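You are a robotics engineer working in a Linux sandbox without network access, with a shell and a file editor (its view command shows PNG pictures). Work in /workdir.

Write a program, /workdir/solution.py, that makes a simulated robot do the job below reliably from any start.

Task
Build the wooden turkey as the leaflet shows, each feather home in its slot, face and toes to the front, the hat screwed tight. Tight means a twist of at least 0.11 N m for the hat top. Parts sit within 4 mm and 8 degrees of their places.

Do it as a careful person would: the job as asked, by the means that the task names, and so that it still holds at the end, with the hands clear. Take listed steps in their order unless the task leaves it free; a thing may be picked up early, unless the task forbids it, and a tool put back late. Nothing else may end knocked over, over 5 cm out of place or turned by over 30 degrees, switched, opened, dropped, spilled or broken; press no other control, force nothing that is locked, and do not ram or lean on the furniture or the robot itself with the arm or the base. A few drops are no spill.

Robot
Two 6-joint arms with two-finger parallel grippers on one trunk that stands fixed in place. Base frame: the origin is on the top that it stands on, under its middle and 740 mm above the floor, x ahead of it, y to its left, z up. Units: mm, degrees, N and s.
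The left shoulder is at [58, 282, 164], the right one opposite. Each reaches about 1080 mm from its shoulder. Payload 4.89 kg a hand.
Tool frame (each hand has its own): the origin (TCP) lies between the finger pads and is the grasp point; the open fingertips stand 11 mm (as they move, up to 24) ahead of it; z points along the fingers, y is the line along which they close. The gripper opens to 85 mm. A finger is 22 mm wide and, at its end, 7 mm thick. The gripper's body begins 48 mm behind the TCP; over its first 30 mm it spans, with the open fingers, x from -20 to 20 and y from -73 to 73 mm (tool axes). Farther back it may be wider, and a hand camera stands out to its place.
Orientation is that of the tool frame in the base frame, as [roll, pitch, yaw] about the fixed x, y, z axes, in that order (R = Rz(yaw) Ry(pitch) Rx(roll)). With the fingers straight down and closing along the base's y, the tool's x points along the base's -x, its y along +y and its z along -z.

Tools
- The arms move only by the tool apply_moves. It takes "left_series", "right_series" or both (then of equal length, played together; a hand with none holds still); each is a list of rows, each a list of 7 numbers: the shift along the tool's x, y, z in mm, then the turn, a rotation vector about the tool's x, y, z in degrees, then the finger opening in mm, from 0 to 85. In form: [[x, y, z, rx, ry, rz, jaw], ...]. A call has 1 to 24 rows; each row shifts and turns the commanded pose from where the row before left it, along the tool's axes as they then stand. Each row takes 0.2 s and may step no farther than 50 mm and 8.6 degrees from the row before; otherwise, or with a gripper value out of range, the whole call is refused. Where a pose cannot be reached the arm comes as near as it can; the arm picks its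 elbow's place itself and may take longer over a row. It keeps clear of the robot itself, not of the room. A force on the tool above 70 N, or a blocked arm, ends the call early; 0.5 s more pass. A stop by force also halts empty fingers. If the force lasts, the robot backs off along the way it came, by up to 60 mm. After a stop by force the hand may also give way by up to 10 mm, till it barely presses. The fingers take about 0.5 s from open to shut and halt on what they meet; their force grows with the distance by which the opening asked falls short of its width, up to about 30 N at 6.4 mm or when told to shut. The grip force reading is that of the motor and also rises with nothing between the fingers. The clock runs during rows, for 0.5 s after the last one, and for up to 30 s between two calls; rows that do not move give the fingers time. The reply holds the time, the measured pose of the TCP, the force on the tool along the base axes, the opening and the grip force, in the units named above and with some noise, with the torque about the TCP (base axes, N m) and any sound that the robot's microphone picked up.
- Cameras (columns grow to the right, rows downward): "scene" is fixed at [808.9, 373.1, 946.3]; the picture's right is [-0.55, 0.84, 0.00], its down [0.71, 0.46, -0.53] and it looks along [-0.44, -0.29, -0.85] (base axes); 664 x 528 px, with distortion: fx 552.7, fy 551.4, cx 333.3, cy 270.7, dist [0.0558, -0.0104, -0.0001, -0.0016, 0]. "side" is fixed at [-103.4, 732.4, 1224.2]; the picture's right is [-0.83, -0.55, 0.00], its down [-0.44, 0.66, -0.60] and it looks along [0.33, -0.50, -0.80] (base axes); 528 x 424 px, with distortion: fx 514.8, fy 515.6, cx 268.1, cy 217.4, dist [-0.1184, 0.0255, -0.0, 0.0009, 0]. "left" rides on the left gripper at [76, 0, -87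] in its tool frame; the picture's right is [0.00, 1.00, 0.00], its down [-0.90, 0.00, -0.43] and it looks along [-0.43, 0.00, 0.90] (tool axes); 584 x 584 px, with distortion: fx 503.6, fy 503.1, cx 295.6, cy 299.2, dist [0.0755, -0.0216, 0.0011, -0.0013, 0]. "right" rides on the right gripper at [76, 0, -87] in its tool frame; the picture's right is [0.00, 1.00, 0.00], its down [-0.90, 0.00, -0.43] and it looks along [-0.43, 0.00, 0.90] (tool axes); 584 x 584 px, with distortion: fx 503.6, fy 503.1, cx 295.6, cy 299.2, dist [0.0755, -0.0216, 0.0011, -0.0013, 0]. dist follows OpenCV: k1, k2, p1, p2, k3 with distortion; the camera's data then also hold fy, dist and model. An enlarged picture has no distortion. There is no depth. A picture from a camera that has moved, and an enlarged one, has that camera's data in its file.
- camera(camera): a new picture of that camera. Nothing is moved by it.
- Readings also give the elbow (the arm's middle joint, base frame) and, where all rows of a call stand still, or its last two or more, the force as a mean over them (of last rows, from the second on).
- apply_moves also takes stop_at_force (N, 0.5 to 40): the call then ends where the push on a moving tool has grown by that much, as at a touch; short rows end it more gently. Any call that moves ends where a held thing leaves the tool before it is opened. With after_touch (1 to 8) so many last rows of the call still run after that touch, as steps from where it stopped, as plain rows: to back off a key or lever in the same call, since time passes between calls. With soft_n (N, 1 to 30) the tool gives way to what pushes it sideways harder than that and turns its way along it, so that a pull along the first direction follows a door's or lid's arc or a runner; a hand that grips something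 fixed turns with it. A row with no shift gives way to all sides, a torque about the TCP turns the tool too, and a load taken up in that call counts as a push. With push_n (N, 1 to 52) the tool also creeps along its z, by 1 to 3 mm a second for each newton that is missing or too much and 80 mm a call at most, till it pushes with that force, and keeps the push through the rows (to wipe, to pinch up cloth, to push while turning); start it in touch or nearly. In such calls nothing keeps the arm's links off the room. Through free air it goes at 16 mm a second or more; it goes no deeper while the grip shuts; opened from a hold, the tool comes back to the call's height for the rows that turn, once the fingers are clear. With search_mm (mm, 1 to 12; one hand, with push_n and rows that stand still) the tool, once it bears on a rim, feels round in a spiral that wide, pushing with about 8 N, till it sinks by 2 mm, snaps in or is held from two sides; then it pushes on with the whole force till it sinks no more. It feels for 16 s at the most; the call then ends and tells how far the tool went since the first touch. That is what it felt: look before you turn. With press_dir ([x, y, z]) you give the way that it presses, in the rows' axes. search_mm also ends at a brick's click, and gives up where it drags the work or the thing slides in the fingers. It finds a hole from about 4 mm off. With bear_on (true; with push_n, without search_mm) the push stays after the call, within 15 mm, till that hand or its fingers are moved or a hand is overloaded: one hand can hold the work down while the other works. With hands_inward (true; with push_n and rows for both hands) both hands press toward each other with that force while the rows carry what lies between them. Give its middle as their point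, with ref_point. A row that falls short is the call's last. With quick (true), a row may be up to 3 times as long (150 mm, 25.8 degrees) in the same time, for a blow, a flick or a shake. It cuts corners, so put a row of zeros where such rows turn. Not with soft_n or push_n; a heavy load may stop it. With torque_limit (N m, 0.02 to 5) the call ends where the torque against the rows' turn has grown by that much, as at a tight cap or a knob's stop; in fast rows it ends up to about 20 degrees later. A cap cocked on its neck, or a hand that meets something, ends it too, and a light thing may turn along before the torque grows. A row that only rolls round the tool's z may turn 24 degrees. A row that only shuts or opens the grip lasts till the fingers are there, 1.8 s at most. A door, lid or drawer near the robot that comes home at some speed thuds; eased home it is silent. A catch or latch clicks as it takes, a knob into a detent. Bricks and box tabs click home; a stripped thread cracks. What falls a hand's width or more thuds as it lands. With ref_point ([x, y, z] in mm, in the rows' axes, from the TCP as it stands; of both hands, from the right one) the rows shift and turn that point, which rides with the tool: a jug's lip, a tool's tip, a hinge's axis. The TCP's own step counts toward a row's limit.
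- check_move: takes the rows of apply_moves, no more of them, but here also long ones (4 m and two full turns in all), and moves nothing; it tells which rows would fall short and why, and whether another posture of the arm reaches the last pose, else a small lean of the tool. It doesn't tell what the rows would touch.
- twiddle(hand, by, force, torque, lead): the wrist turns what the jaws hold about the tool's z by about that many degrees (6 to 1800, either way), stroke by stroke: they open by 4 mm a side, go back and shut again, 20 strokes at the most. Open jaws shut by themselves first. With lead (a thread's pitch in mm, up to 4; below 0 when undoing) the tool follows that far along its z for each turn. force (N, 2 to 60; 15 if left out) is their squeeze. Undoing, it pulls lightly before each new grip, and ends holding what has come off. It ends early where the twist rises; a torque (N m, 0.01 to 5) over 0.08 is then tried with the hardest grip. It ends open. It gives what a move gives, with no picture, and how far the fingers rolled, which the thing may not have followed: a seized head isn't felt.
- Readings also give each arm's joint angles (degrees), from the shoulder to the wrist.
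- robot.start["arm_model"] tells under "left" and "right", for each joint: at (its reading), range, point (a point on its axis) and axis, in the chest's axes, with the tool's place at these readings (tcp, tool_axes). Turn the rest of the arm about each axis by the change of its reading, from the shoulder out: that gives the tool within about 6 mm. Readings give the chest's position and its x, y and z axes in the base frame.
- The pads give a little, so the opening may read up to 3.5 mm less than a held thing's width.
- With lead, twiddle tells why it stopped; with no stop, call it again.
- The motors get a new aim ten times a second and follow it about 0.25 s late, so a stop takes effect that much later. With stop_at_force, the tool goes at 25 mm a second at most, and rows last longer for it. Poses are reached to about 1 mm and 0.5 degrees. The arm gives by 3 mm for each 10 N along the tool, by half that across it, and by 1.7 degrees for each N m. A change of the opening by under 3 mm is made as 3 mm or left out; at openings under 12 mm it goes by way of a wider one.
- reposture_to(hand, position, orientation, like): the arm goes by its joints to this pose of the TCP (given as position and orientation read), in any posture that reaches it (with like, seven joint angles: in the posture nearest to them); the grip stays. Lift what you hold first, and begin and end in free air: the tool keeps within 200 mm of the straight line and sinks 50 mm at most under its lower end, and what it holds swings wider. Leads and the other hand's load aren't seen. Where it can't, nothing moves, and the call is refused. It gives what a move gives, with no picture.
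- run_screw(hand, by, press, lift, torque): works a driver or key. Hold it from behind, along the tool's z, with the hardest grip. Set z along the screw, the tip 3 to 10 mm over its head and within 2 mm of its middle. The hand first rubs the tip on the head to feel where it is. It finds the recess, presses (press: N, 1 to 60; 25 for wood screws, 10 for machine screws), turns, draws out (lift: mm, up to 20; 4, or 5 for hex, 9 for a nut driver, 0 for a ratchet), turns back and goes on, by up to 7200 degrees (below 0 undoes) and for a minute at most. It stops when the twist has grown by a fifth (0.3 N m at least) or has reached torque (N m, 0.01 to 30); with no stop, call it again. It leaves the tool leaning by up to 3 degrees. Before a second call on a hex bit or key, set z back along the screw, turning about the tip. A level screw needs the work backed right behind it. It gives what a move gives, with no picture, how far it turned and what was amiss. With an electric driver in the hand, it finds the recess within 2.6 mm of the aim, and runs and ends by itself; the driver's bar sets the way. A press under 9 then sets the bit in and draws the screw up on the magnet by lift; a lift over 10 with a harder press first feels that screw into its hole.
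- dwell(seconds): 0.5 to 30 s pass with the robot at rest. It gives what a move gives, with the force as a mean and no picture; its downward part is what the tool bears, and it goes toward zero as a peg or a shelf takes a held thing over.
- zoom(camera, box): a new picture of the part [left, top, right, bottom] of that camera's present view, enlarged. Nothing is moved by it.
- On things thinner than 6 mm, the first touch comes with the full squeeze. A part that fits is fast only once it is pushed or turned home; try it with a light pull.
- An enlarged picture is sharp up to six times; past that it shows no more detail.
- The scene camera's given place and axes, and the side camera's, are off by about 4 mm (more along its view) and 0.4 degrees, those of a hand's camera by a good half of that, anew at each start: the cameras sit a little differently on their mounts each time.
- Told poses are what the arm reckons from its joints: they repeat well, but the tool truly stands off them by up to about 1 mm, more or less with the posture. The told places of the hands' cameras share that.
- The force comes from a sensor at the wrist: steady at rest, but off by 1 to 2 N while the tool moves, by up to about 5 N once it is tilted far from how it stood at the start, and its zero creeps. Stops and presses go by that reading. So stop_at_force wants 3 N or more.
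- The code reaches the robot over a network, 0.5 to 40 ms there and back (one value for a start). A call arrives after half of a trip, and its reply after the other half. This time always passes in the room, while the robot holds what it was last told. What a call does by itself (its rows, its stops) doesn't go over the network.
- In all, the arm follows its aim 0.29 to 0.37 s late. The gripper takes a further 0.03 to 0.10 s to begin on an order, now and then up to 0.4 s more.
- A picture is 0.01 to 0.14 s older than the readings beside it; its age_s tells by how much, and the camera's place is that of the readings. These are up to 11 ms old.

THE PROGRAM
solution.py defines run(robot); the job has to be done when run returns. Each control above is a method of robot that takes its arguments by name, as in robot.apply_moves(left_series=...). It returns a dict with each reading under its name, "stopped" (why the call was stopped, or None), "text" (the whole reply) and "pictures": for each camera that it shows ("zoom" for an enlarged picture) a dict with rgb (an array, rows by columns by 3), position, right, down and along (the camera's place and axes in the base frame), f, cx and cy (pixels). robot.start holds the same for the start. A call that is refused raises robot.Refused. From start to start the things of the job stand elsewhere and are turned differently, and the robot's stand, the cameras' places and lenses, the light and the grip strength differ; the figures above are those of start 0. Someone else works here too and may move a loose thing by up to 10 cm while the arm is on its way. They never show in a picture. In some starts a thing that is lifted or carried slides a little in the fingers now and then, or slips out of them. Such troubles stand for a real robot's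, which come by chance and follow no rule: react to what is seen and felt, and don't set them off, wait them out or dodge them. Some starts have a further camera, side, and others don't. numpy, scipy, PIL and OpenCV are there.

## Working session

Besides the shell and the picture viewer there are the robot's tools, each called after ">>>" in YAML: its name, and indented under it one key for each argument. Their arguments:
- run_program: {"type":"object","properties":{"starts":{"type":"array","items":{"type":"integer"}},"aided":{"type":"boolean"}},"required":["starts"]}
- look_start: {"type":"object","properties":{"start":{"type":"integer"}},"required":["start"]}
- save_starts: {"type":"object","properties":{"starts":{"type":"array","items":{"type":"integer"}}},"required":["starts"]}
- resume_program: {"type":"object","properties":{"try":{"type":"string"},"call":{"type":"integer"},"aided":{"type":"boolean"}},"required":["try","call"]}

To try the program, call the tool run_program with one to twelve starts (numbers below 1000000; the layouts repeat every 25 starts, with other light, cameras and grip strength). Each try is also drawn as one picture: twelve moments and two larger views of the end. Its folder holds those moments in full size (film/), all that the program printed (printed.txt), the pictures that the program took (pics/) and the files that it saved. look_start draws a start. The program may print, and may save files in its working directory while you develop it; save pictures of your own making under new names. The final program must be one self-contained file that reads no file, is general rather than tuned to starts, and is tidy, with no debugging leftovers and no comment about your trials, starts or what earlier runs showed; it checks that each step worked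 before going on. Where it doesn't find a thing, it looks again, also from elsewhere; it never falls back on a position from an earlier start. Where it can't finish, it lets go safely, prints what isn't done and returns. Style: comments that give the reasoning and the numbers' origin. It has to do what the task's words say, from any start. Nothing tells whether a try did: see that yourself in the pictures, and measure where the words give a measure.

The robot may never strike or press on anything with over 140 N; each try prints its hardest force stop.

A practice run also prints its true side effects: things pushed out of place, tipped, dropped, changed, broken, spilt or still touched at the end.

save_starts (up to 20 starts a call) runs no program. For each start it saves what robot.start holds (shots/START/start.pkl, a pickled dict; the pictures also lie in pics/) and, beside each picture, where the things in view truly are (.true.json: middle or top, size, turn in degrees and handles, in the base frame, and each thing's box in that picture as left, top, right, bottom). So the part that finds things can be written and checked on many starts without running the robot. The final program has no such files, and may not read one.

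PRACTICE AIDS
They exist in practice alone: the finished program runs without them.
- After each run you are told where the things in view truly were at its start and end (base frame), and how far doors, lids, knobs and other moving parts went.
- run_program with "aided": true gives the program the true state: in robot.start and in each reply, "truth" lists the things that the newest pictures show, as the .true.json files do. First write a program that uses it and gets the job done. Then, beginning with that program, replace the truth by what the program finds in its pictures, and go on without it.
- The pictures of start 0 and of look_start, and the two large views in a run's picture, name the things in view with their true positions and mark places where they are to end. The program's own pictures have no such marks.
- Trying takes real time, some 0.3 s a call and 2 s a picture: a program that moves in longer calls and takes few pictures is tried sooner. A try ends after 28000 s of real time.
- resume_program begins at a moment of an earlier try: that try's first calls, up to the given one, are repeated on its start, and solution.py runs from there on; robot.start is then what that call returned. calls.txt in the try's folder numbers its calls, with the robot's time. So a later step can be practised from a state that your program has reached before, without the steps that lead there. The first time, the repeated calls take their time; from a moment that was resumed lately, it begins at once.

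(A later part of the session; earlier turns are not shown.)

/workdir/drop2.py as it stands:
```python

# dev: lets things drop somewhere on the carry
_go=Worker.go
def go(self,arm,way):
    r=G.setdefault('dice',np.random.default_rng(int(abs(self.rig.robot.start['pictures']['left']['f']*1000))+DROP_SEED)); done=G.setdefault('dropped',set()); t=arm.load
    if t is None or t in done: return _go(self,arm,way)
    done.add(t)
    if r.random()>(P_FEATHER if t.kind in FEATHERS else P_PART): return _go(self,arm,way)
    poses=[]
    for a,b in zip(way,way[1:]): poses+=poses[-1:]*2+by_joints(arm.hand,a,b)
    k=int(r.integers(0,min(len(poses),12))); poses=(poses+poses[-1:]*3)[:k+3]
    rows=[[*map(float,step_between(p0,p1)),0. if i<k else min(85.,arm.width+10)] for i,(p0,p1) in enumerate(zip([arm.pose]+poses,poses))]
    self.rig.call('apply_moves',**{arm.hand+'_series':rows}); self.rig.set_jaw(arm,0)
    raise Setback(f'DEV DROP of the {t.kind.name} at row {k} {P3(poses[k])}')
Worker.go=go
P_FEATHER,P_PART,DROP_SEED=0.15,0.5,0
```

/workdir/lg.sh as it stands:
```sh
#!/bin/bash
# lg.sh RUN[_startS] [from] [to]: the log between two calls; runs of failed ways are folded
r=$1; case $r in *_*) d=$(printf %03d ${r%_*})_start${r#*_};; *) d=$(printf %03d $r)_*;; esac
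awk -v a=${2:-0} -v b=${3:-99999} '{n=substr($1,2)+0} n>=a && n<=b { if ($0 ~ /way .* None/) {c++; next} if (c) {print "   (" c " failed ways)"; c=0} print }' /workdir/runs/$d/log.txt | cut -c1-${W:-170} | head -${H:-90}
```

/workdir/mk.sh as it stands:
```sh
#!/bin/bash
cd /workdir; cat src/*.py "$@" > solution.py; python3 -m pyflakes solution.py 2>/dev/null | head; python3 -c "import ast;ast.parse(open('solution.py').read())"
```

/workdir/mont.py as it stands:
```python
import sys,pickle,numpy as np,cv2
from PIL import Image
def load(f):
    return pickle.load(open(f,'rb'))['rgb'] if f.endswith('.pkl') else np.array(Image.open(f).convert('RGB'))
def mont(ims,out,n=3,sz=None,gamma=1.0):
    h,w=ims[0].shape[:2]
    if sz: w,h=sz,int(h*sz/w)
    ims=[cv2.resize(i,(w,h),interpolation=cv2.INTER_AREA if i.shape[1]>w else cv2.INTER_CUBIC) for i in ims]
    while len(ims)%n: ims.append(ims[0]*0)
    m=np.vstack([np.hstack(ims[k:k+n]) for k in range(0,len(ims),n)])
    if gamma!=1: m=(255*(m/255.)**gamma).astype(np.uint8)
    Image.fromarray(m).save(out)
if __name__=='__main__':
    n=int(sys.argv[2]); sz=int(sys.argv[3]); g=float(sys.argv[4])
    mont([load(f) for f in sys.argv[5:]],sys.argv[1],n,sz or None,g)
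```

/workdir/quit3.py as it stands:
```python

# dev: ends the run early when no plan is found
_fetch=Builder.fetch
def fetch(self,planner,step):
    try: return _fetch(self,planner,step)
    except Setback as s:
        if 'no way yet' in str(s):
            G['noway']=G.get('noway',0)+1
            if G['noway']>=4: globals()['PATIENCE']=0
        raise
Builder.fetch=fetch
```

>>> resume_program:
  try: "054_start15"
  call: 435

```text
start 15: the program ran to its end; ended at 1123 s after 118 calls; force stops 0; side effects: none; picture: runs/056_start15/film.png
truly, at the start (base frame, mm): turkey stand middle [240.0, 102.0, 81.0], turned -92.0 degrees; red feather middle [278.0, 351.0, 75.0], turned -114.0 degrees; orange feather middle [347.0, 504.0, 75.0], turned -114.0 degrees; yellow feather middle [371.0, 401.0, 75.0], turned -114.0 degrees; green feather middle [301.0, 402.0, 75.0], turned -114.0 degrees; yellow feather middle [348.0, 350.0, 75.0], turned -114.0 degrees; orange feather middle [324.0, 453.0, 75.0], turned -114.0 degrees; red feather middle [394.0, 452.0, 75.0], turned -114.0 degrees; purple feather middle [383.0, -178.0, 51.0], turned -89.0 degrees; cream feather middle [318.0, -156.0, 51.0], turned -89.0 degrees; blue feather middle [382.0, -130.0, 51.0], turned -89.0 degrees; blue feather middle [317.0, -108.0, 51.0], turned -89.0 degrees; cream feather middle [384.0, -226.0, 51.0], turned -89.0 degrees; purple feather middle [320.0, -204.0, 51.0], turned -89.0 degrees; orange feet middle [449.0, 50.0, 5.0], turned 162.0 degrees; turkey body middle [105.0, -203.0, 28.0], turned -62.0 degrees
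truly, at the end (base frame, mm): turkey stand middle [237.0, 94.0, 81.0], turned -101.0 degrees; red feather middle [282.0, -10.0, 87.0], turned 79.0 degrees; orange feather middle [287.0, 14.0, 113.0], turned 79.0 degrees; yellow feather middle [293.0, 46.0, 129.0], turned 79.0 degrees; green feather middle [299.0, 82.0, 136.0], turned -101.0 degrees; yellow feather middle [306.0, 119.0, 129.0], turned -101.0 degrees; orange feather middle [312.0, 151.0, 113.0], turned -101.0 degrees; red feather middle [317.0, 175.0, 87.0], turned -101.0 degrees; purple feather middle [276.0, 154.0, 84.0], turned -101.0 degrees; cream feather middle [272.0, 131.0, 102.0], turned -101.0 degrees; blue feather middle [261.0, 74.0, 111.0], turned -101.0 degrees; blue feather middle [267.0, 104.0, 111.0], turned -101.0 degrees; cream feather middle [256.0, 47.0, 102.0], turned -101.0 degrees; purple feather middle [252.0, 24.0, 84.0], turned -101.0 degrees; orange feet middle [182.0, 105.0, 25.0], turned -102.0 degrees; turkey body middle [195.0, 102.0, 58.0], turned 169.0 degrees
[551] The turkey is built and its hat is tight.
```

```bash
cd /workdir && ./lg.sh 56_15 425 560 | cut -c1-200 | head -80
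```

```text
[436 788s] PICK head left (164,-387,0;10) for None grip cost 10.1 w 54 open 74 cpu 8
[438 800s]  search head 0.36 (164,-388,-1;12) views 1
[438 800s]   follow head True 0.48 n170 s0.35 [-0.  -0.7  1.4]
[440 802s]  search head 0.39 (164,-388,-1;11) views 1
[440 802s]   follow head True 0.52 n169 s0.39 [-0.1  0.1 -0. ]
[441 805s]   feel short 0.9 F [-0.9  0.3  1. ]
[442 807s]   jaw 0 -> 54.5 twist before -0.06
[443 808s]   way left 4 1.2s
[447 816s]   sight thing 0.35 n288 [ 0.4  0.6  0.   0.  -0.   0.6] tip 0.5
[450 818s]   sight thing 0.37 n288 [ 0.1  0.2  0.  -0.  -0.  -0.9] tip 0.5
[452 821s]   feel short 5.5 F [ 0.6 -0.9  1.7]
[452 821s]   sink None to 0: 1.5
[453 822s]   jaw 60 -> 60.1 twist before 0.17
[454 823s] LOOK FOR head
[458 832s]   follow head True 0.67 n330 s0.55 [-1.1 -2.2 -0.7]
[458 832s]   looked: missing False (466,79,0;89)
[458 832s] PICK head right (466,79,0;89) for head grip cost 0.0 w 42 open 62 cpu 13
[460 835s]  search head 0.42 (465,80,-0;89) views 1
[460 835s]   follow head True 0.63 n188 s0.41 [0.7 1.  0.1]
[462 837s]   follow head True 0.66 n197 s0.43 [-0.   0.3 -0. ]
[463 840s]   feel short 0.2 F [-0.8  0.2 -0.8]
[464 841s]   jaw 0 -> 40.9 twist before -0.01
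[468 850s]   follow stand True 0.64 n278 s0.46 [-0.3  0.3  0.1]
[469 850s]   sight thing 0.50 n353 [-0.4  0.1 -0.   0.   0.   0.3] tip 0.4
[471 852s]   follow stand True 0.63 n273 s0.46 [-0.1  0.3 -0. ]
[472 852s]   sight thing 0.51 n354 [ 0.2 -0.  -0.  -0.   0.  -0.3] tip 0.2
[474 857s]   feel short 4.7 F [-0.9  0.   1.1]
[474 857s]   sink head to 0: 0.7
[475 858s]   jaw 47 -> 45.9 twist before -0.01
[477 860s]   follow stand True 0.66 n279 s0.47 [-0.2  0.1 -0.1]
[478 860s]   in seat head 0.42 n361 [ 0.5 -0.7  0.5 -0.1  0.1  0.3]
[478 860s] PICK brim left (177,482,0;0) for brim grip cost 2.3 w 52 open 72 cpu 16
[481 870s]   follow brim True 0.80 n88 s0.62 [-1.3 -0.6  0. ]
[483 872s]   follow brim True 0.86 n86 s0.67 [-0.1 -0.1  0. ]
[484 874s]   feel short 1.1 F [-0.7  0.5  0.5]
[485 876s]   jaw 0 -> 51.2 twist before -0.05
[489 880s]   sight thing 0.46 n137 [ 0.4  0.   0.  -0.   0.  -1.3] tip 0.4
[492 882s]   sight thing 0.45 n138 [-0.1 -0.5  0.   0.   0.  -3.1] tip 0.2
[494 886s]   feel short 6.3 F [-1.  -0.6  0.7]
[495 887s]   feel short 4.6 F [-0.7 -0.8  2.6]
[495 887s]   sink brim to 0: 0.5
[496 888s]   jaw 57 -> 56.8 twist before 0.04
[498 890s]  search stand 0.10 (220,140,-1;-32) views 1
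[498 890s]   follow stand True 0.63 n172 s0.39 [ 0.5 -0.8  0.3]
[499 890s]   in seat brim 0.63 n168 [-1.  -0.4 -0.9  0.5 -0.2  0.8]
[499 890s] PICK hat right (373,-12,0;-22) for hat grip cost 0.0 w 32 open 52 cpu 23
[502 903s]   follow hat True 0.78 n110 s0.63 [ 0.1 -0.6  0. ]
[504 904s]   follow hat True 0.82 n116 s0.64 [-0.2  0.3  0. ]
[505 907s]   feel short 0.4 F [-1.   0.   0.3]
[506 908s]   jaw 0 -> 32.0 twist before 0.00
[509 912s]   follow stand True 0.69 n274 s0.53 [ 0.9 -0.6  0.5]
[510 912s]   sight thing 0.64 n155 [ 0.2  0.1  0.   0.  -0.   3.7] tip 0.2
[512 914s]   follow stand True 0.72 n216 s0.53 [-0.2  0.3 -0.1]
[513 914s]   sight thing 0.62 n160 [ 0.3  0.   0.   0.  -0.   3.8] tip 0.3
[515 917s]   feel short 12.2 F [-0.1 -0.8  1.1]
[515 917s]   sink hat to 0: 8.2
[516 973s]   ! twiddle fingers rolled: 900.0 | strokes: 6
[517 973s]   follow stand True 0.66 n201 s0.46 [-0.8 -0.1  0.1]
[518 973s]   in seat hat 0.54 n224 [ 0.2 -0.6  4.1 -0.1 -0.2 -1.1]
[519 975s]   jaw 0 -> 31.7 twist before -0.02
[526 983s]   jaw 48 -> 47.5 twist before -0.00
[526 983s]   holds twist False
[527 1049s]   ! twiddle fingers rolled: 900.0 | strokes: 6
[528 1049s]   follow stand True 0.66 n197 s0.46 [ 0.4 -1.   0.3]
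[529 1049s]   in seat hat 0.57 n234 [ 0.1 -0.6  1.3  0.1 -0.2  2. ]
[530 1051s]   jaw 0 -> 31.7 twist before -0.01
[537 1059s]   jaw 48 -> 48.5 twist before -0.03
[537 1059s]   holds twist False
[538 1096s]   ! twiddle fingers rolled: 323.0 | strokes: 4 | stopped: the twist at the wrist rose to the torque asked for
[539 1096s]  search stand 0.18 (238,95,-1;-101) views 1
[539 1096s]   follow stand True 0.58 n274 s0.42 [ 0.2 -0.5  0.3]
[540 1096s]   in seat hat 0.60 n235 [-0.2 -0.5  0.8 -0.  -0.3 -2.3]
[541 1103s]   jaw 0 -> 31.7 twist before -0.01
[544 1106s]   jaw 47 -> 47.2 twist before 0.21
[544 1106s]   holds twist True
[549 1117s]   follow stand True 0.63 n311 s0.48 [-0.3 -1.4 -0.3]
[549 1117s]   in seat hat 0.65 n205 [ 1.4 -0.9  4.8  0.3 -0.2  0.1]
[549 1117s]   in seat long orange feather 0.62 n178 [-0.1  0.3  1.1  0.3 -0.9  0.5]
[549 1117s]   in seat long orange feather 0.60 n168 [-0.1  0.   0.9  0.2 -0.  -0.5]
[549 1117s]   in seat long green feather 0.69 n150 [-0.3  0.1  0.8  0.4  0.7 -0.7]
```

View /workdir/runs/056_start15/film.png

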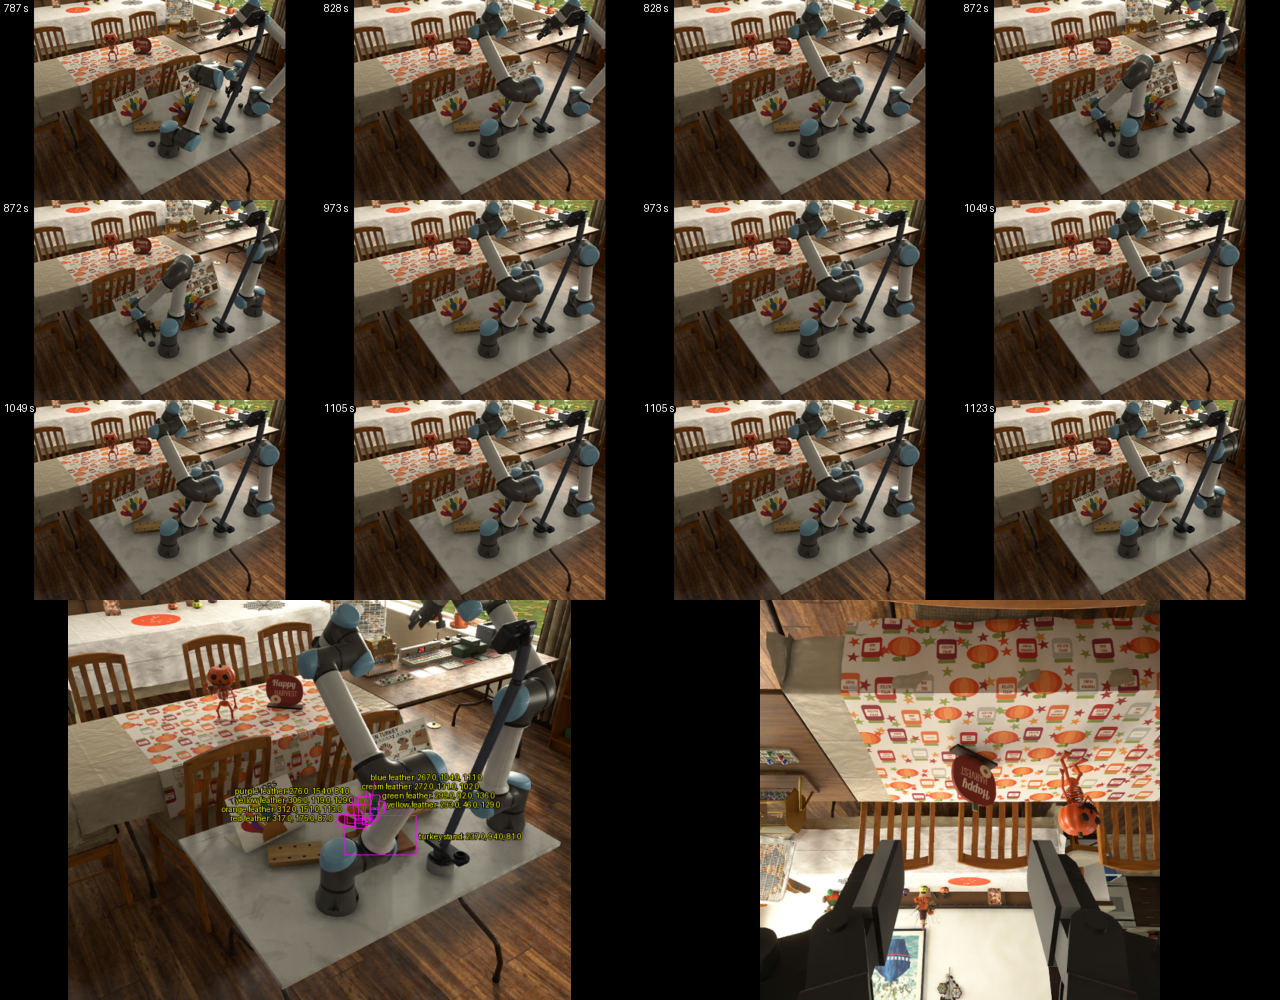

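```bash
cd /workdir && sed -e 's/^P_FEATHER,P_PART,DROP_SEED=.*/P_FEATHER,P_PART,DROP_SEED=0.2,0.5,7/' -e 's/if r.random()>(P_FEATHER if t.kind in FEATHERS else P_PART)/if r.random()>(P_FEATHER if t.kind in FEATHERS else 0 if t.kind is BODY else P_PART)/' drop2.py > drop3.py && ./mk.sh devlog.py drop3.py quit3.py
```

```text
(no output)
```

>>> run_program:
  starts: [3,8,10,18]

```text
start 3: the program ran to its end; ended at 1622 s after 711 calls; force stops 0; side effects: none; picture: runs/057_start3/film.png
truly, at the start (base frame, mm): turkey stand middle [190.0, 20.0, 81.0], turned -90.0 degrees; red feather middle [275.0, 169.0, 75.0], turned -88.0 degrees; orange feather middle [271.0, 337.0, 75.0], turned -88.0 degrees; yellow feather middle [337.0, 255.0, 75.0], turned -88.0 degrees; green feather middle [274.0, 225.0, 75.0], turned -88.0 degrees; yellow feather middle [338.0, 199.0, 75.0], turned -88.0 degrees; orange feather middle [272.0, 281.0, 75.0], turned -88.0 degrees; red feather middle [336.0, 311.0, 75.0], turned -88.0 degrees; purple feather middle [328.0, -201.0, 51.0], turned -89.0 degrees; cream feather middle [264.0, -178.0, 51.0], turned -89.0 degrees; blue feather middle [327.0, -153.0, 51.0], turned -89.0 degrees; blue feather middle [263.0, -130.0, 51.0], turned -89.0 degrees; cream feather middle [329.0, -249.0, 51.0], turned -89.0 degrees; purple feather middle [265.0, -226.0, 51.0], turned -89.0 degrees; orange feet middle [-5.0, 137.0, 5.0], turned -5.0 degrees; turkey body middle [194.0, -263.0, 28.0], turned 171.0 degrees
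truly, at the end (base frame, mm): turkey stand middle [157.0, 23.0, 81.0], turned -91.0 degrees; red feather middle [219.0, -72.0, 87.0], turned 89.0 degrees; orange feather middle [219.0, -47.0, 113.0], turned 89.0 degrees; yellow feather middle [220.0, 60.0, 129.0], turned -91.0 degrees; green feather middle [220.0, 22.0, 136.0], turned -91.0 degrees; yellow feather middle [219.0, -15.0, 129.0], turned -91.0 degrees; orange feather middle [221.0, 92.0, 113.0], turned -91.0 degrees; red feather middle [221.0, 117.0, 87.0], turned -91.0 degrees; purple feather middle [184.0, 89.0, 84.0], turned -91.0 degrees; cream feather middle [185.0, 65.0, 102.0], turned -91.0 degrees; blue feather middle [184.0, 38.0, 111.0], turned -91.0 degrees; blue feather middle [184.0, 7.0, 111.0], turned -91.0 degrees; cream feather middle [183.0, -20.0, 102.0], turned -91.0 degrees; purple feather middle [183.0, -43.0, 84.0], turned -91.0 degrees; orange feet middle [100.0, 23.0, 25.0], turned -90.0 degrees; turkey body middle [114.0, 24.0, 58.0], turned 179.0 degrees
[72] Trying again: the long red feather did not go in.
[138] Trying again: DEV DROP of the long yellow feather at row 4 (224,99,309;90 up-0.95).
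[252] Trying again: the long yellow feather did not go in.
[284] Trying again: the short purple feather did not go in.
[317] Trying again: the short purple feather did not go in.
[507] Trying again: DEV DROP of the collar at row 4 (107,62,226;-176 up-1.00).
[551] Trying again: DEV DROP of the head at row 0 (199,-322,160;-1 up-1.00).
[711] The turkey is built and its hat is tight.

start 8: the program ran to its end; ended at 1602 s after 696 calls; force stops 0; side effects: none; picture: runs/057_start8/film.png
truly, at the start (base frame, mm): turkey stand middle [231.0, -34.0, 81.0], turned -171.0 degrees; red feather middle [333.0, 168.0, 75.0], turned -115.0 degrees; orange feather middle [404.0, 320.0, 75.0], turned -115.0 degrees; yellow feather middle [426.0, 217.0, 75.0], turned -115.0 degrees; green feather middle [357.0, 219.0, 75.0], turned -115.0 degrees; yellow feather middle [403.0, 166.0, 75.0], turned -115.0 degrees; orange feather middle [380.0, 270.0, 75.0], turned -115.0 degrees; red feather middle [450.0, 268.0, 75.0], turned -115.0 degrees; purple feather middle [342.0, -306.0, 51.0], turned -62.0 degrees; cream feather middle [274.0, -315.0, 51.0], turned -62.0 degrees; blue feather middle [319.0, -263.0, 51.0], turned -62.0 degrees; blue feather middle [251.0, -272.0, 51.0], turned -62.0 degrees; cream feather middle [365.0, -348.0, 51.0], turned -62.0 degrees; purple feather middle [297.0, -357.0, 51.0], turned -62.0 degrees; orange feet middle [156.0, -214.0, 5.0], turned 171.0 degrees; turkey body middle [429.0, -102.0, 28.0], turned 170.0 degrees
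truly, at the end (base frame, mm): turkey stand middle [232.0, -35.0, 81.0], turned -170.0 degrees; red feather middle [336.0, -81.0, 87.0], turned -170.0 degrees; orange feather middle [174.0, -108.0, 113.0], turned 10.0 degrees; yellow feather middle [279.0, -91.0, 129.0], turned -170.0 degrees; green feather middle [242.0, -96.0, 136.0], turned -170.0 degrees; yellow feather middle [206.0, -103.0, 129.0], turned 10.0 degrees; orange feather middle [311.0, -85.0, 113.0], turned -170.0 degrees; red feather middle [149.0, -112.0, 87.0], turned 10.0 degrees; purple feather middle [301.0, -50.0, 84.0], turned 10.0 degrees; cream feather middle [279.0, -54.0, 102.0], turned 10.0 degrees; blue feather middle [252.0, -58.0, 111.0], turned 10.0 degrees; blue feather middle [221.0, -63.0, 111.0], turned 10.0 degrees; cream feather middle [195.0, -68.0, 102.0], turned 10.0 degrees; purple feather middle [172.0, -72.0, 84.0], turned 10.0 degrees; orange feet middle [223.0, 21.0, 25.0], turned -170.0 degrees; turkey body middle [225.0, 8.0, 58.0], turned 100.0 degrees
[60] Trying again: the long red feather did not go in.
[130] Trying again: DEV DROP of the long yellow feather at row 6 (338,-56,304;-163 up-0.96).
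[313] Trying again: the short cream feather did not go in.
[378] Trying again: the left arm did not get through: stopped in row 5 (left hand): the held thing left the tool; the commanded pose is now the measured one.
[426] Trying again: the body has shifted in the fingers.
[472] Trying again: DEV DROP of the collar at row 3 (203,37,217;-172 up-1.00).
[513] Trying again: DEV DROP of the head at row 0 (454,-430,144;-174 up-1.00).
[612] Trying again: the left arm did not get through: stopped in row 3 (left hand): the held thing left the tool; the commanded pose is now the measured one.
[696] The turkey is built and its hat is tight.

start 10: the program ran to its end; ended at 1540 s after 660 calls; force stops 0; side effects: none; picture: runs/057_start10/film.png
truly, at the start (base frame, mm): turkey stand middle [290.0, -30.0, 81.0], turned -90.0 degrees; red feather middle [334.0, 164.0, 75.0], turned -111.0 degrees; orange feather middle [394.0, 321.0, 75.0], turned -111.0 degrees; yellow feather middle [424.0, 219.0, 75.0], turned -111.0 degrees; green feather middle [354.0, 216.0, 75.0], turned -111.0 degrees; yellow feather middle [403.0, 167.0, 75.0], turned -111.0 degrees; orange feather middle [374.0, 268.0, 75.0], turned -111.0 degrees; red feather middle [444.0, 271.0, 75.0], turned -111.0 degrees; purple feather middle [403.0, -282.0, 51.0], turned -78.0 degrees; cream feather middle [336.0, -272.0, 51.0], turned -78.0 degrees; blue feather middle [394.0, -235.0, 51.0], turned -78.0 degrees; blue feather middle [326.0, -225.0, 51.0], turned -78.0 degrees; cream feather middle [413.0, -329.0, 51.0], turned -78.0 degrees; purple feather middle [346.0, -319.0, 51.0], turned -78.0 degrees; orange feet middle [277.0, -454.0, 5.0], turned -89.0 degrees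; turkey body middle [493.0, -24.0, 28.0], turned -10.0 degrees
truly, at the end (base frame, mm): turkey stand middle [289.0, -29.0, 81.0], turned -91.0 degrees; red feather middle [353.0, 65.0, 87.0], turned 89.0 degrees; orange feather middle [351.0, -99.0, 113.0], turned 89.0 degrees; yellow feather middle [353.0, 8.0, 129.0], turned -91.0 degrees; green feather middle [352.0, -29.0, 136.0], turned -91.0 degrees; yellow feather middle [353.0, -67.0, 129.0], turned 89.0 degrees; orange feather middle [353.0, 40.0, 113.0], turned -91.0 degrees; red feather middle [351.0, -124.0, 87.0], turned 89.0 degrees; purple feather middle [317.0, 37.0, 84.0], turned -91.0 degrees; cream feather middle [316.0, 14.0, 102.0], turned -91.0 degrees; blue feather middle [316.0, -44.0, 111.0], turned -91.0 degrees; blue feather middle [316.0, -14.0, 111.0], turned -91.0 degrees; cream feather middle [315.0, -72.0, 102.0], turned -91.0 degrees; purple feather middle [315.0, -95.0, 84.0], turned -91.0 degrees; orange feet middle [232.0, -28.0, 25.0], turned -89.0 degrees; turkey body middle [246.0, -28.0, 58.0], turned -1.0 degrees
[110] Trying again: DEV DROP of the long yellow feather at row 4 (411,59,303;-87 up-0.92).
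[422] Trying again: DEV DROP of the collar at row 4 (271,52,225;-168 up-1.00).
[494] Trying again: DEV DROP of the head at row 0 (247,-216,158;-166 up-1.00).
[660] The turkey is built and its hat is tight.

start 18: the program ran to its end; ended at 1175 s after 568 calls; force stops 0; side effects: turkey collar on the floor; picture: runs/057_start18/film.png
truly, at the start (base frame, mm): turkey stand middle [368.0, 14.0, 81.0], turned 4.0 degrees; red feather middle [338.0, 161.0, 75.0], turned -90.0 degrees; orange feather middle [338.0, 329.0, 75.0], turned -90.0 degrees; yellow feather middle [402.0, 245.0, 75.0], turned -90.0 degrees; green feather middle [338.0, 217.0, 75.0], turned -90.0 degrees; yellow feather middle [402.0, 189.0, 75.0], turned -90.0 degrees; orange feather middle [338.0, 273.0, 75.0], turned -90.0 degrees; red feather middle [402.0, 301.0, 75.0], turned -90.0 degrees; purple feather middle [382.0, -306.0, 51.0], turned -100.0 degrees; cream feather middle [323.0, -272.0, 51.0], turned -100.0 degrees; blue feather middle [390.0, -259.0, 51.0], turned -100.0 degrees; blue feather middle [331.0, -225.0, 51.0], turned -100.0 degrees; cream feather middle [374.0, -354.0, 51.0], turned -100.0 degrees; purple feather middle [315.0, -319.0, 51.0], turned -100.0 degrees; orange feet middle [92.0, -116.0, 5.0], turned 162.0 degrees; turkey body middle [167.0, -302.0, 28.0], turned -128.0 degrees
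truly, at the end (base frame, mm): turkey stand middle [368.0, 16.0, 81.0], turned 4.0 degrees; red feather middle [269.0, 71.0, 87.0], turned 4.0 degrees; orange feather middle [432.0, 84.0, 113.0], turned -176.0 degrees; yellow feather middle [326.0, 78.0, 129.0], turned 4.0 degrees; green feather middle [363.0, 78.0, 136.0], turned -176.0 degrees; yellow feather middle [400.0, 81.0, 129.0], turned 4.0 degrees; orange feather middle [294.0, 75.0, 113.0], turned -176.0 degrees; red feather middle [457.0, 85.0, 87.0], turned -176.0 degrees; purple feather middle [431.0, 48.0, 84.0], turned 4.0 degrees; cream feather middle [323.0, 39.0, 102.0], turned -176.0 degrees; blue feather middle [350.0, 41.0, 111.0], turned 4.0 degrees; blue feather middle [381.0, 44.0, 111.0], turned 4.0 degrees; cream feather middle [408.0, 46.0, 102.0], turned 4.0 degrees; purple feather middle [300.0, 38.0, 84.0], turned -176.0 degrees; orange feet middle [372.0, -41.0, 25.0], turned 4.0 degrees; turkey body middle [371.0, -27.0, 58.0], turned -86.0 degrees
[113] Trying again: DEV DROP of the long yellow feather at row 5 (345,120,247;44 up-0.99).
[399] Trying again: DEV DROP of the collar at row 8 (370,13,287;-175 up-1.00).
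[441] Trying again: there is no way yet to mount the collar.
[484] Trying again: there is no way yet to mount the collar.
[525] Trying again: there is no way yet to mount the collar.
[566] Trying again: there is no way yet to mount the collar.
[568] Not done: collar, head, brim, hat.
```

```bash
cd /workdir && ./lg.sh 57_3 50 100 | cut -c1-220 | head -50; ./lg.sh 57_8 40 85 | cut -c1-220 | head -40
```

```text
[50 103s]   feel short 4.7 F [ 1.8 -0.8 -1.2]
[50 103s]   sink long red feather in slot 1 to 0: 0.6
[51 104s]   jaw 14 -> 13.4 twist before -0.02
[53 106s]   follow stand True 0.65 n296 s0.54 [ 1.1 -0.1 -0.1]
[54 106s]   in seat long red feather 0.74 n195 [-0.1  0.1  3.2  0.3 -1.5  0.1]
[54 106s] PICK long red feather left (275,168,7;-88) for long red feather in slot 7 grip cost 0.3 w 8 open 28 cpu 45
[58 118s]   follow long rack True 0.79 n233 s0.66 [-1.4 -0.  -0. ]
[58 118s]   in seat long red feather 0.63 n95 [-0.1 -0.4 -1.6 -0.1 -0.4  0.3]
[60 119s]   follow long rack True 0.75 n238 s0.62 [-0.1 -0.1  0. ]
[61 122s]   feel short 0.8 F [0.1 0.1 0.9]
[62 123s]   jaw 0 -> 8.0 twist before 0.01
[66 133s]   follow stand True 0.70 n298 s0.59 [-3.2  0.6 -0. ]
[67 133s]   sight thing 0.67 n213 [-1.4  0.1  0.  -0.1 -0.1  0.1] tip 1.6
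[69 134s]   follow stand True 0.70 n311 s0.57 [ 0.4  0.1 -0.1]
[70 134s]   sight thing 0.65 n210 [-0.7  0.2 -0.   0.1 -0.1  0.2] tip 0.9
[72 137s]   feel short 30.6 F [-0.7 -0.7  0.2]
[72 137s]   sink long red feather in slot 7 to 0: 26.7
[72 137s] SAY Trying again: the long red feather did not go in.
[76 145s]   show other 0.47 n130 [ 0.4 -0.   0.6  0.  -0.1  0. ] tip 0.8
[76 145s]   SHOWN [ 4.3 -0.4  4.7  0.  -4.1 -0.3]
[79 152s]   follow stand True 0.71 n307 s0.59 [-0.   0.1 -0. ]
[80 152s]   sight thing 0.84 n197 [-0.7  0.3 -0.  -0.1 -0.1  0.2] tip 1.1
[82 154s]   follow stand True 0.70 n313 s0.58 [ 0.2 -0.1 -0. ]
[83 154s]   sight thing 0.82 n199 [ 0.2 -0.1 -0.   0.1 -0.  -0.1] tip 0.4
[85 158s]   feel short 4.3 F [-0.9 -1.1  0.7]
[85 158s]   sink long red feather in slot 7 to 0: 0.2
[86 159s]   jaw 14 -> 14.1 twist before -0.02
[88 161s]   follow stand True 0.69 n306 s0.56 [-0.   0.1 -0. ]
[89 161s]   in seat long red feather 0.78 n186 [-0.2  0.   2.5  0.5 -1.4  0.1]
[89 161s] PICK long orange feather right (272,282,7;-88) for long orange feather in slot 2 grip cost 0.0 w 8 open 28 cpu 48
[92 170s]   follow long rack True 0.75 n185 s0.62 [ 2.1 -0.1  0. ]
[92 170s]   in seat long orange feather 0.55 n76 [ 0.5 -0.1 -0.6 -0.  -1.  -0. ]
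[94 172s]   follow long rack True 0.74 n175 s0.60 [-0.3  0.1  0.1]
[95 174s]   feel short 0.8 F [-0.2  0.1  0.5]
[96 175s]   jaw 0 -> 8.0 twist before -0.00
[99 181s]   follow stand True 0.77 n325 s0.65 [ 2.4  0.2 -0. ]
[100 181s]   sight thing 0.90 n142 [-0.6 -0.3  0.   0.3 -0.  -0.2] tip 1.1
[40 96s]   feel short 4.8 F [-0.2  1.6  1.3]
[40 96s]   sink long red feather in slot 1 to 0: 0.8
[41 97s]   jaw 14 -> 13.9 twist before -0.01
[43 99s]   follow stand True 0.67 n310 s0.53 [-0.   0.2 -0.1]
[44 99s]   in seat long red feather 0.55 n159 [-0.4 -0.3  2.2 -0.  -1.6 -0.1]
[44 99s] PICK long red feather right (450,269,7;-115) for long red feather in slot 7 grip cost 0.3 w 8 open 28 cpu 50
[46 103s]   follow long rack True 0.70 n117 s0.48 [0.9 0.6 0.1]
[46 103s]   in seat long red feather 0.63 n93 [-0.2  0.1 -0.9  0.1 -0.4 -0.3]
[48 105s]   follow long rack True 0.75 n110 s0.53 [-0.4 -0.  -0. ]
[49 107s]   feel short 0.5 F [ 0.3 -0.6 -0.7]
[50 108s]   jaw 0 -> 8.2 twist before 0.01
[51 110s]   way right 4 0.9s
[54 117s]   follow stand True 0.68 n300 s0.56 [-1.5  0.1 -0.1]
[55 117s]   sight thing 0.75 n213 [ 0.3  0.2  0.  -0.1  0.1  0.5] tip 0.9
[57 119s]   follow stand True 0.68 n311 s0.56 [ 0.5 -0.3  0. ]
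[58 119s]   sight thing 0.52 n210 [-2.  -0.1  0.  -0.2 -0.1 -0.2] tip 2.2
[60 122s]   feel short 28.4 F [ 0.6 -2.2 -2.2]
[60 122s]   sink long red feather in slot 7 to 0: 24.4
[60 122s] SAY Trying again: the long red feather did not go in.
[65 134s]   show other 0.48 n129 [-0.1 -0.  -0.3 -0.  -0.   0. ] tip 0.3
[65 134s]   SHOWN [ 3.  -0.   1.2  0.4 -3.6 -0.3]
[68 142s]   follow stand True 0.69 n306 s0.54 [-0.5 -0.2  0.1]
[69 142s]   sight thing 0.77 n197 [ 0.2 -0.1  0.  -0.3 -0.1  0.2] tip 0.6
[71 143s]   follow stand True 0.67 n317 s0.54 [ 0.5  0.1 -0. ]
[72 143s]   sight thing 0.74 n196 [ 0.3  0.4  0.   0.  -0.1 -0. ] tip 0.4
[74 147s]   feel short 4.6 F [ 0.7 -2.8 -2.5]
[74 147s]   sink long red feather in slot 7 to 0: 0.6
[75 148s]   jaw 14 -> 13.9 twist before -0.01
[77 150s]   follow stand True 0.69 n306 s0.54 [-0.8 -0.5  0.2]
[78 150s]   in seat long red feather 0.67 n186 [-0.8 -0.1 -0.3 -0.2 -2.2 -0.2]
[78 150s] PICK long orange feather left (380,270,7;-115) for long orange feather in slot 2 grip cost 0.0 w 8 open 28 cpu 54
[82 159s]   follow long rack True 0.81 n216 s0.69 [ 0.3  0.9 -0.2]
[82 159s]   in seat long orange feather 0.61 n73 [ 0.1  0.3 -1.5  0.2  0.6  0.1]
[84 161s]   follow long rack True 0.78 n224 s0.65 [-0.2 -0.2  0. ]
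[85 163s]   feel short 0.8 F [-0.3  0.   0.4]
```

```bash
cd /workdir && ./lg.sh 57_18 395 445 | cut -c1-220 | head -40; cat ends.py; python3 ends.py 57
```

```text
[395 664s]   feel short 0.4 F [-1.2  0.5  0.7]
[396 666s]   jaw 0 -> 32.0 twist before 0.01
[399 672s]   jaw 0 -> 0.0 twist before 0.01
[399 672s] SAY Trying again: DEV DROP of the collar at row 8 (370,13,287;-175 up-1.00).
[400 673s]   ! apply_moves heard: thud, thud
[400 673s]   jaw 85 -> 85.2 twist before -0.01
[400 673s] LOOK FOR collar
[403 675s]  FALLEN collar 0.12 (364,119,17;179 up0.00) views 2
[406 684s]  FALLEN collar 0.09 (412,127,-6;29 up0.98) views 4
[409 695s]  FALLEN collar 0.06 (243,60,-3;74) views 6
[412 704s]  FALLEN collar 0.08 (387,131,17;-14 up-0.00) views 8
[432 740s]  FALLEN collar 0.14 (290,-332,32;-97 up-0.00) views 10
[435 756s]  FALLEN collar 0.12 (389,373,17;-4 up0.00) views 12
[438 770s]  FALLEN collar 0.11 (404,-295,31;79 up-0.02) views 14
[441 787s]  FALLEN collar 0.10 (498,253,18;69 up0.90) views 16
[441 787s]   looked: missing True (370,15,16;0 up0.00)
[441 787s] SAY Trying again: there is no way yet to mount the collar.
[441 787s] LOOK FOR collar
[444 802s]  FALLEN collar 0.17 (334,151,16;6 up-0.00) views 2
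import sys,glob,cv2,numpy as np
from mont import *
ims=[]
for r in sys.argv[1:]:
    for d in sorted(glob.glob(f'/workdir/runs/{int(r):03d}_*')):
        f=sorted(glob.glob(d+'/pics/*_zoom.png'),key=lambda f:int(f.split('/')[-1].split('_')[0]))[-1]
        im=load(f); h,w=im.shape[:2]; im=np.ascontiguousarray(im[h//7:h-h//7,w//7:w-w//7]); im=cv2.resize(im,(500,500),interpolation=cv2.INTER_CUBIC); cv2.putText(im,d.split('/')[-1],(4,22),0,0.7,(255,0,0),2); ims.append(im)
mont(ims,'v/a.png',4 if len(ims)>6 else 3,450 if len(ims)>6 else 500,0.8)
```

```bash
cd /workdir && ./mk.sh && awk 'length>120 {print FILENAME": "FNR}' src/*.py; grep -n "DEV\|pickle\|open(" solution.py; cp solution.py final_v8.py && rm -rf src_v8 && cp -r src src_v8 && wc -l solution.py
```

```text
2562 solution.py
```

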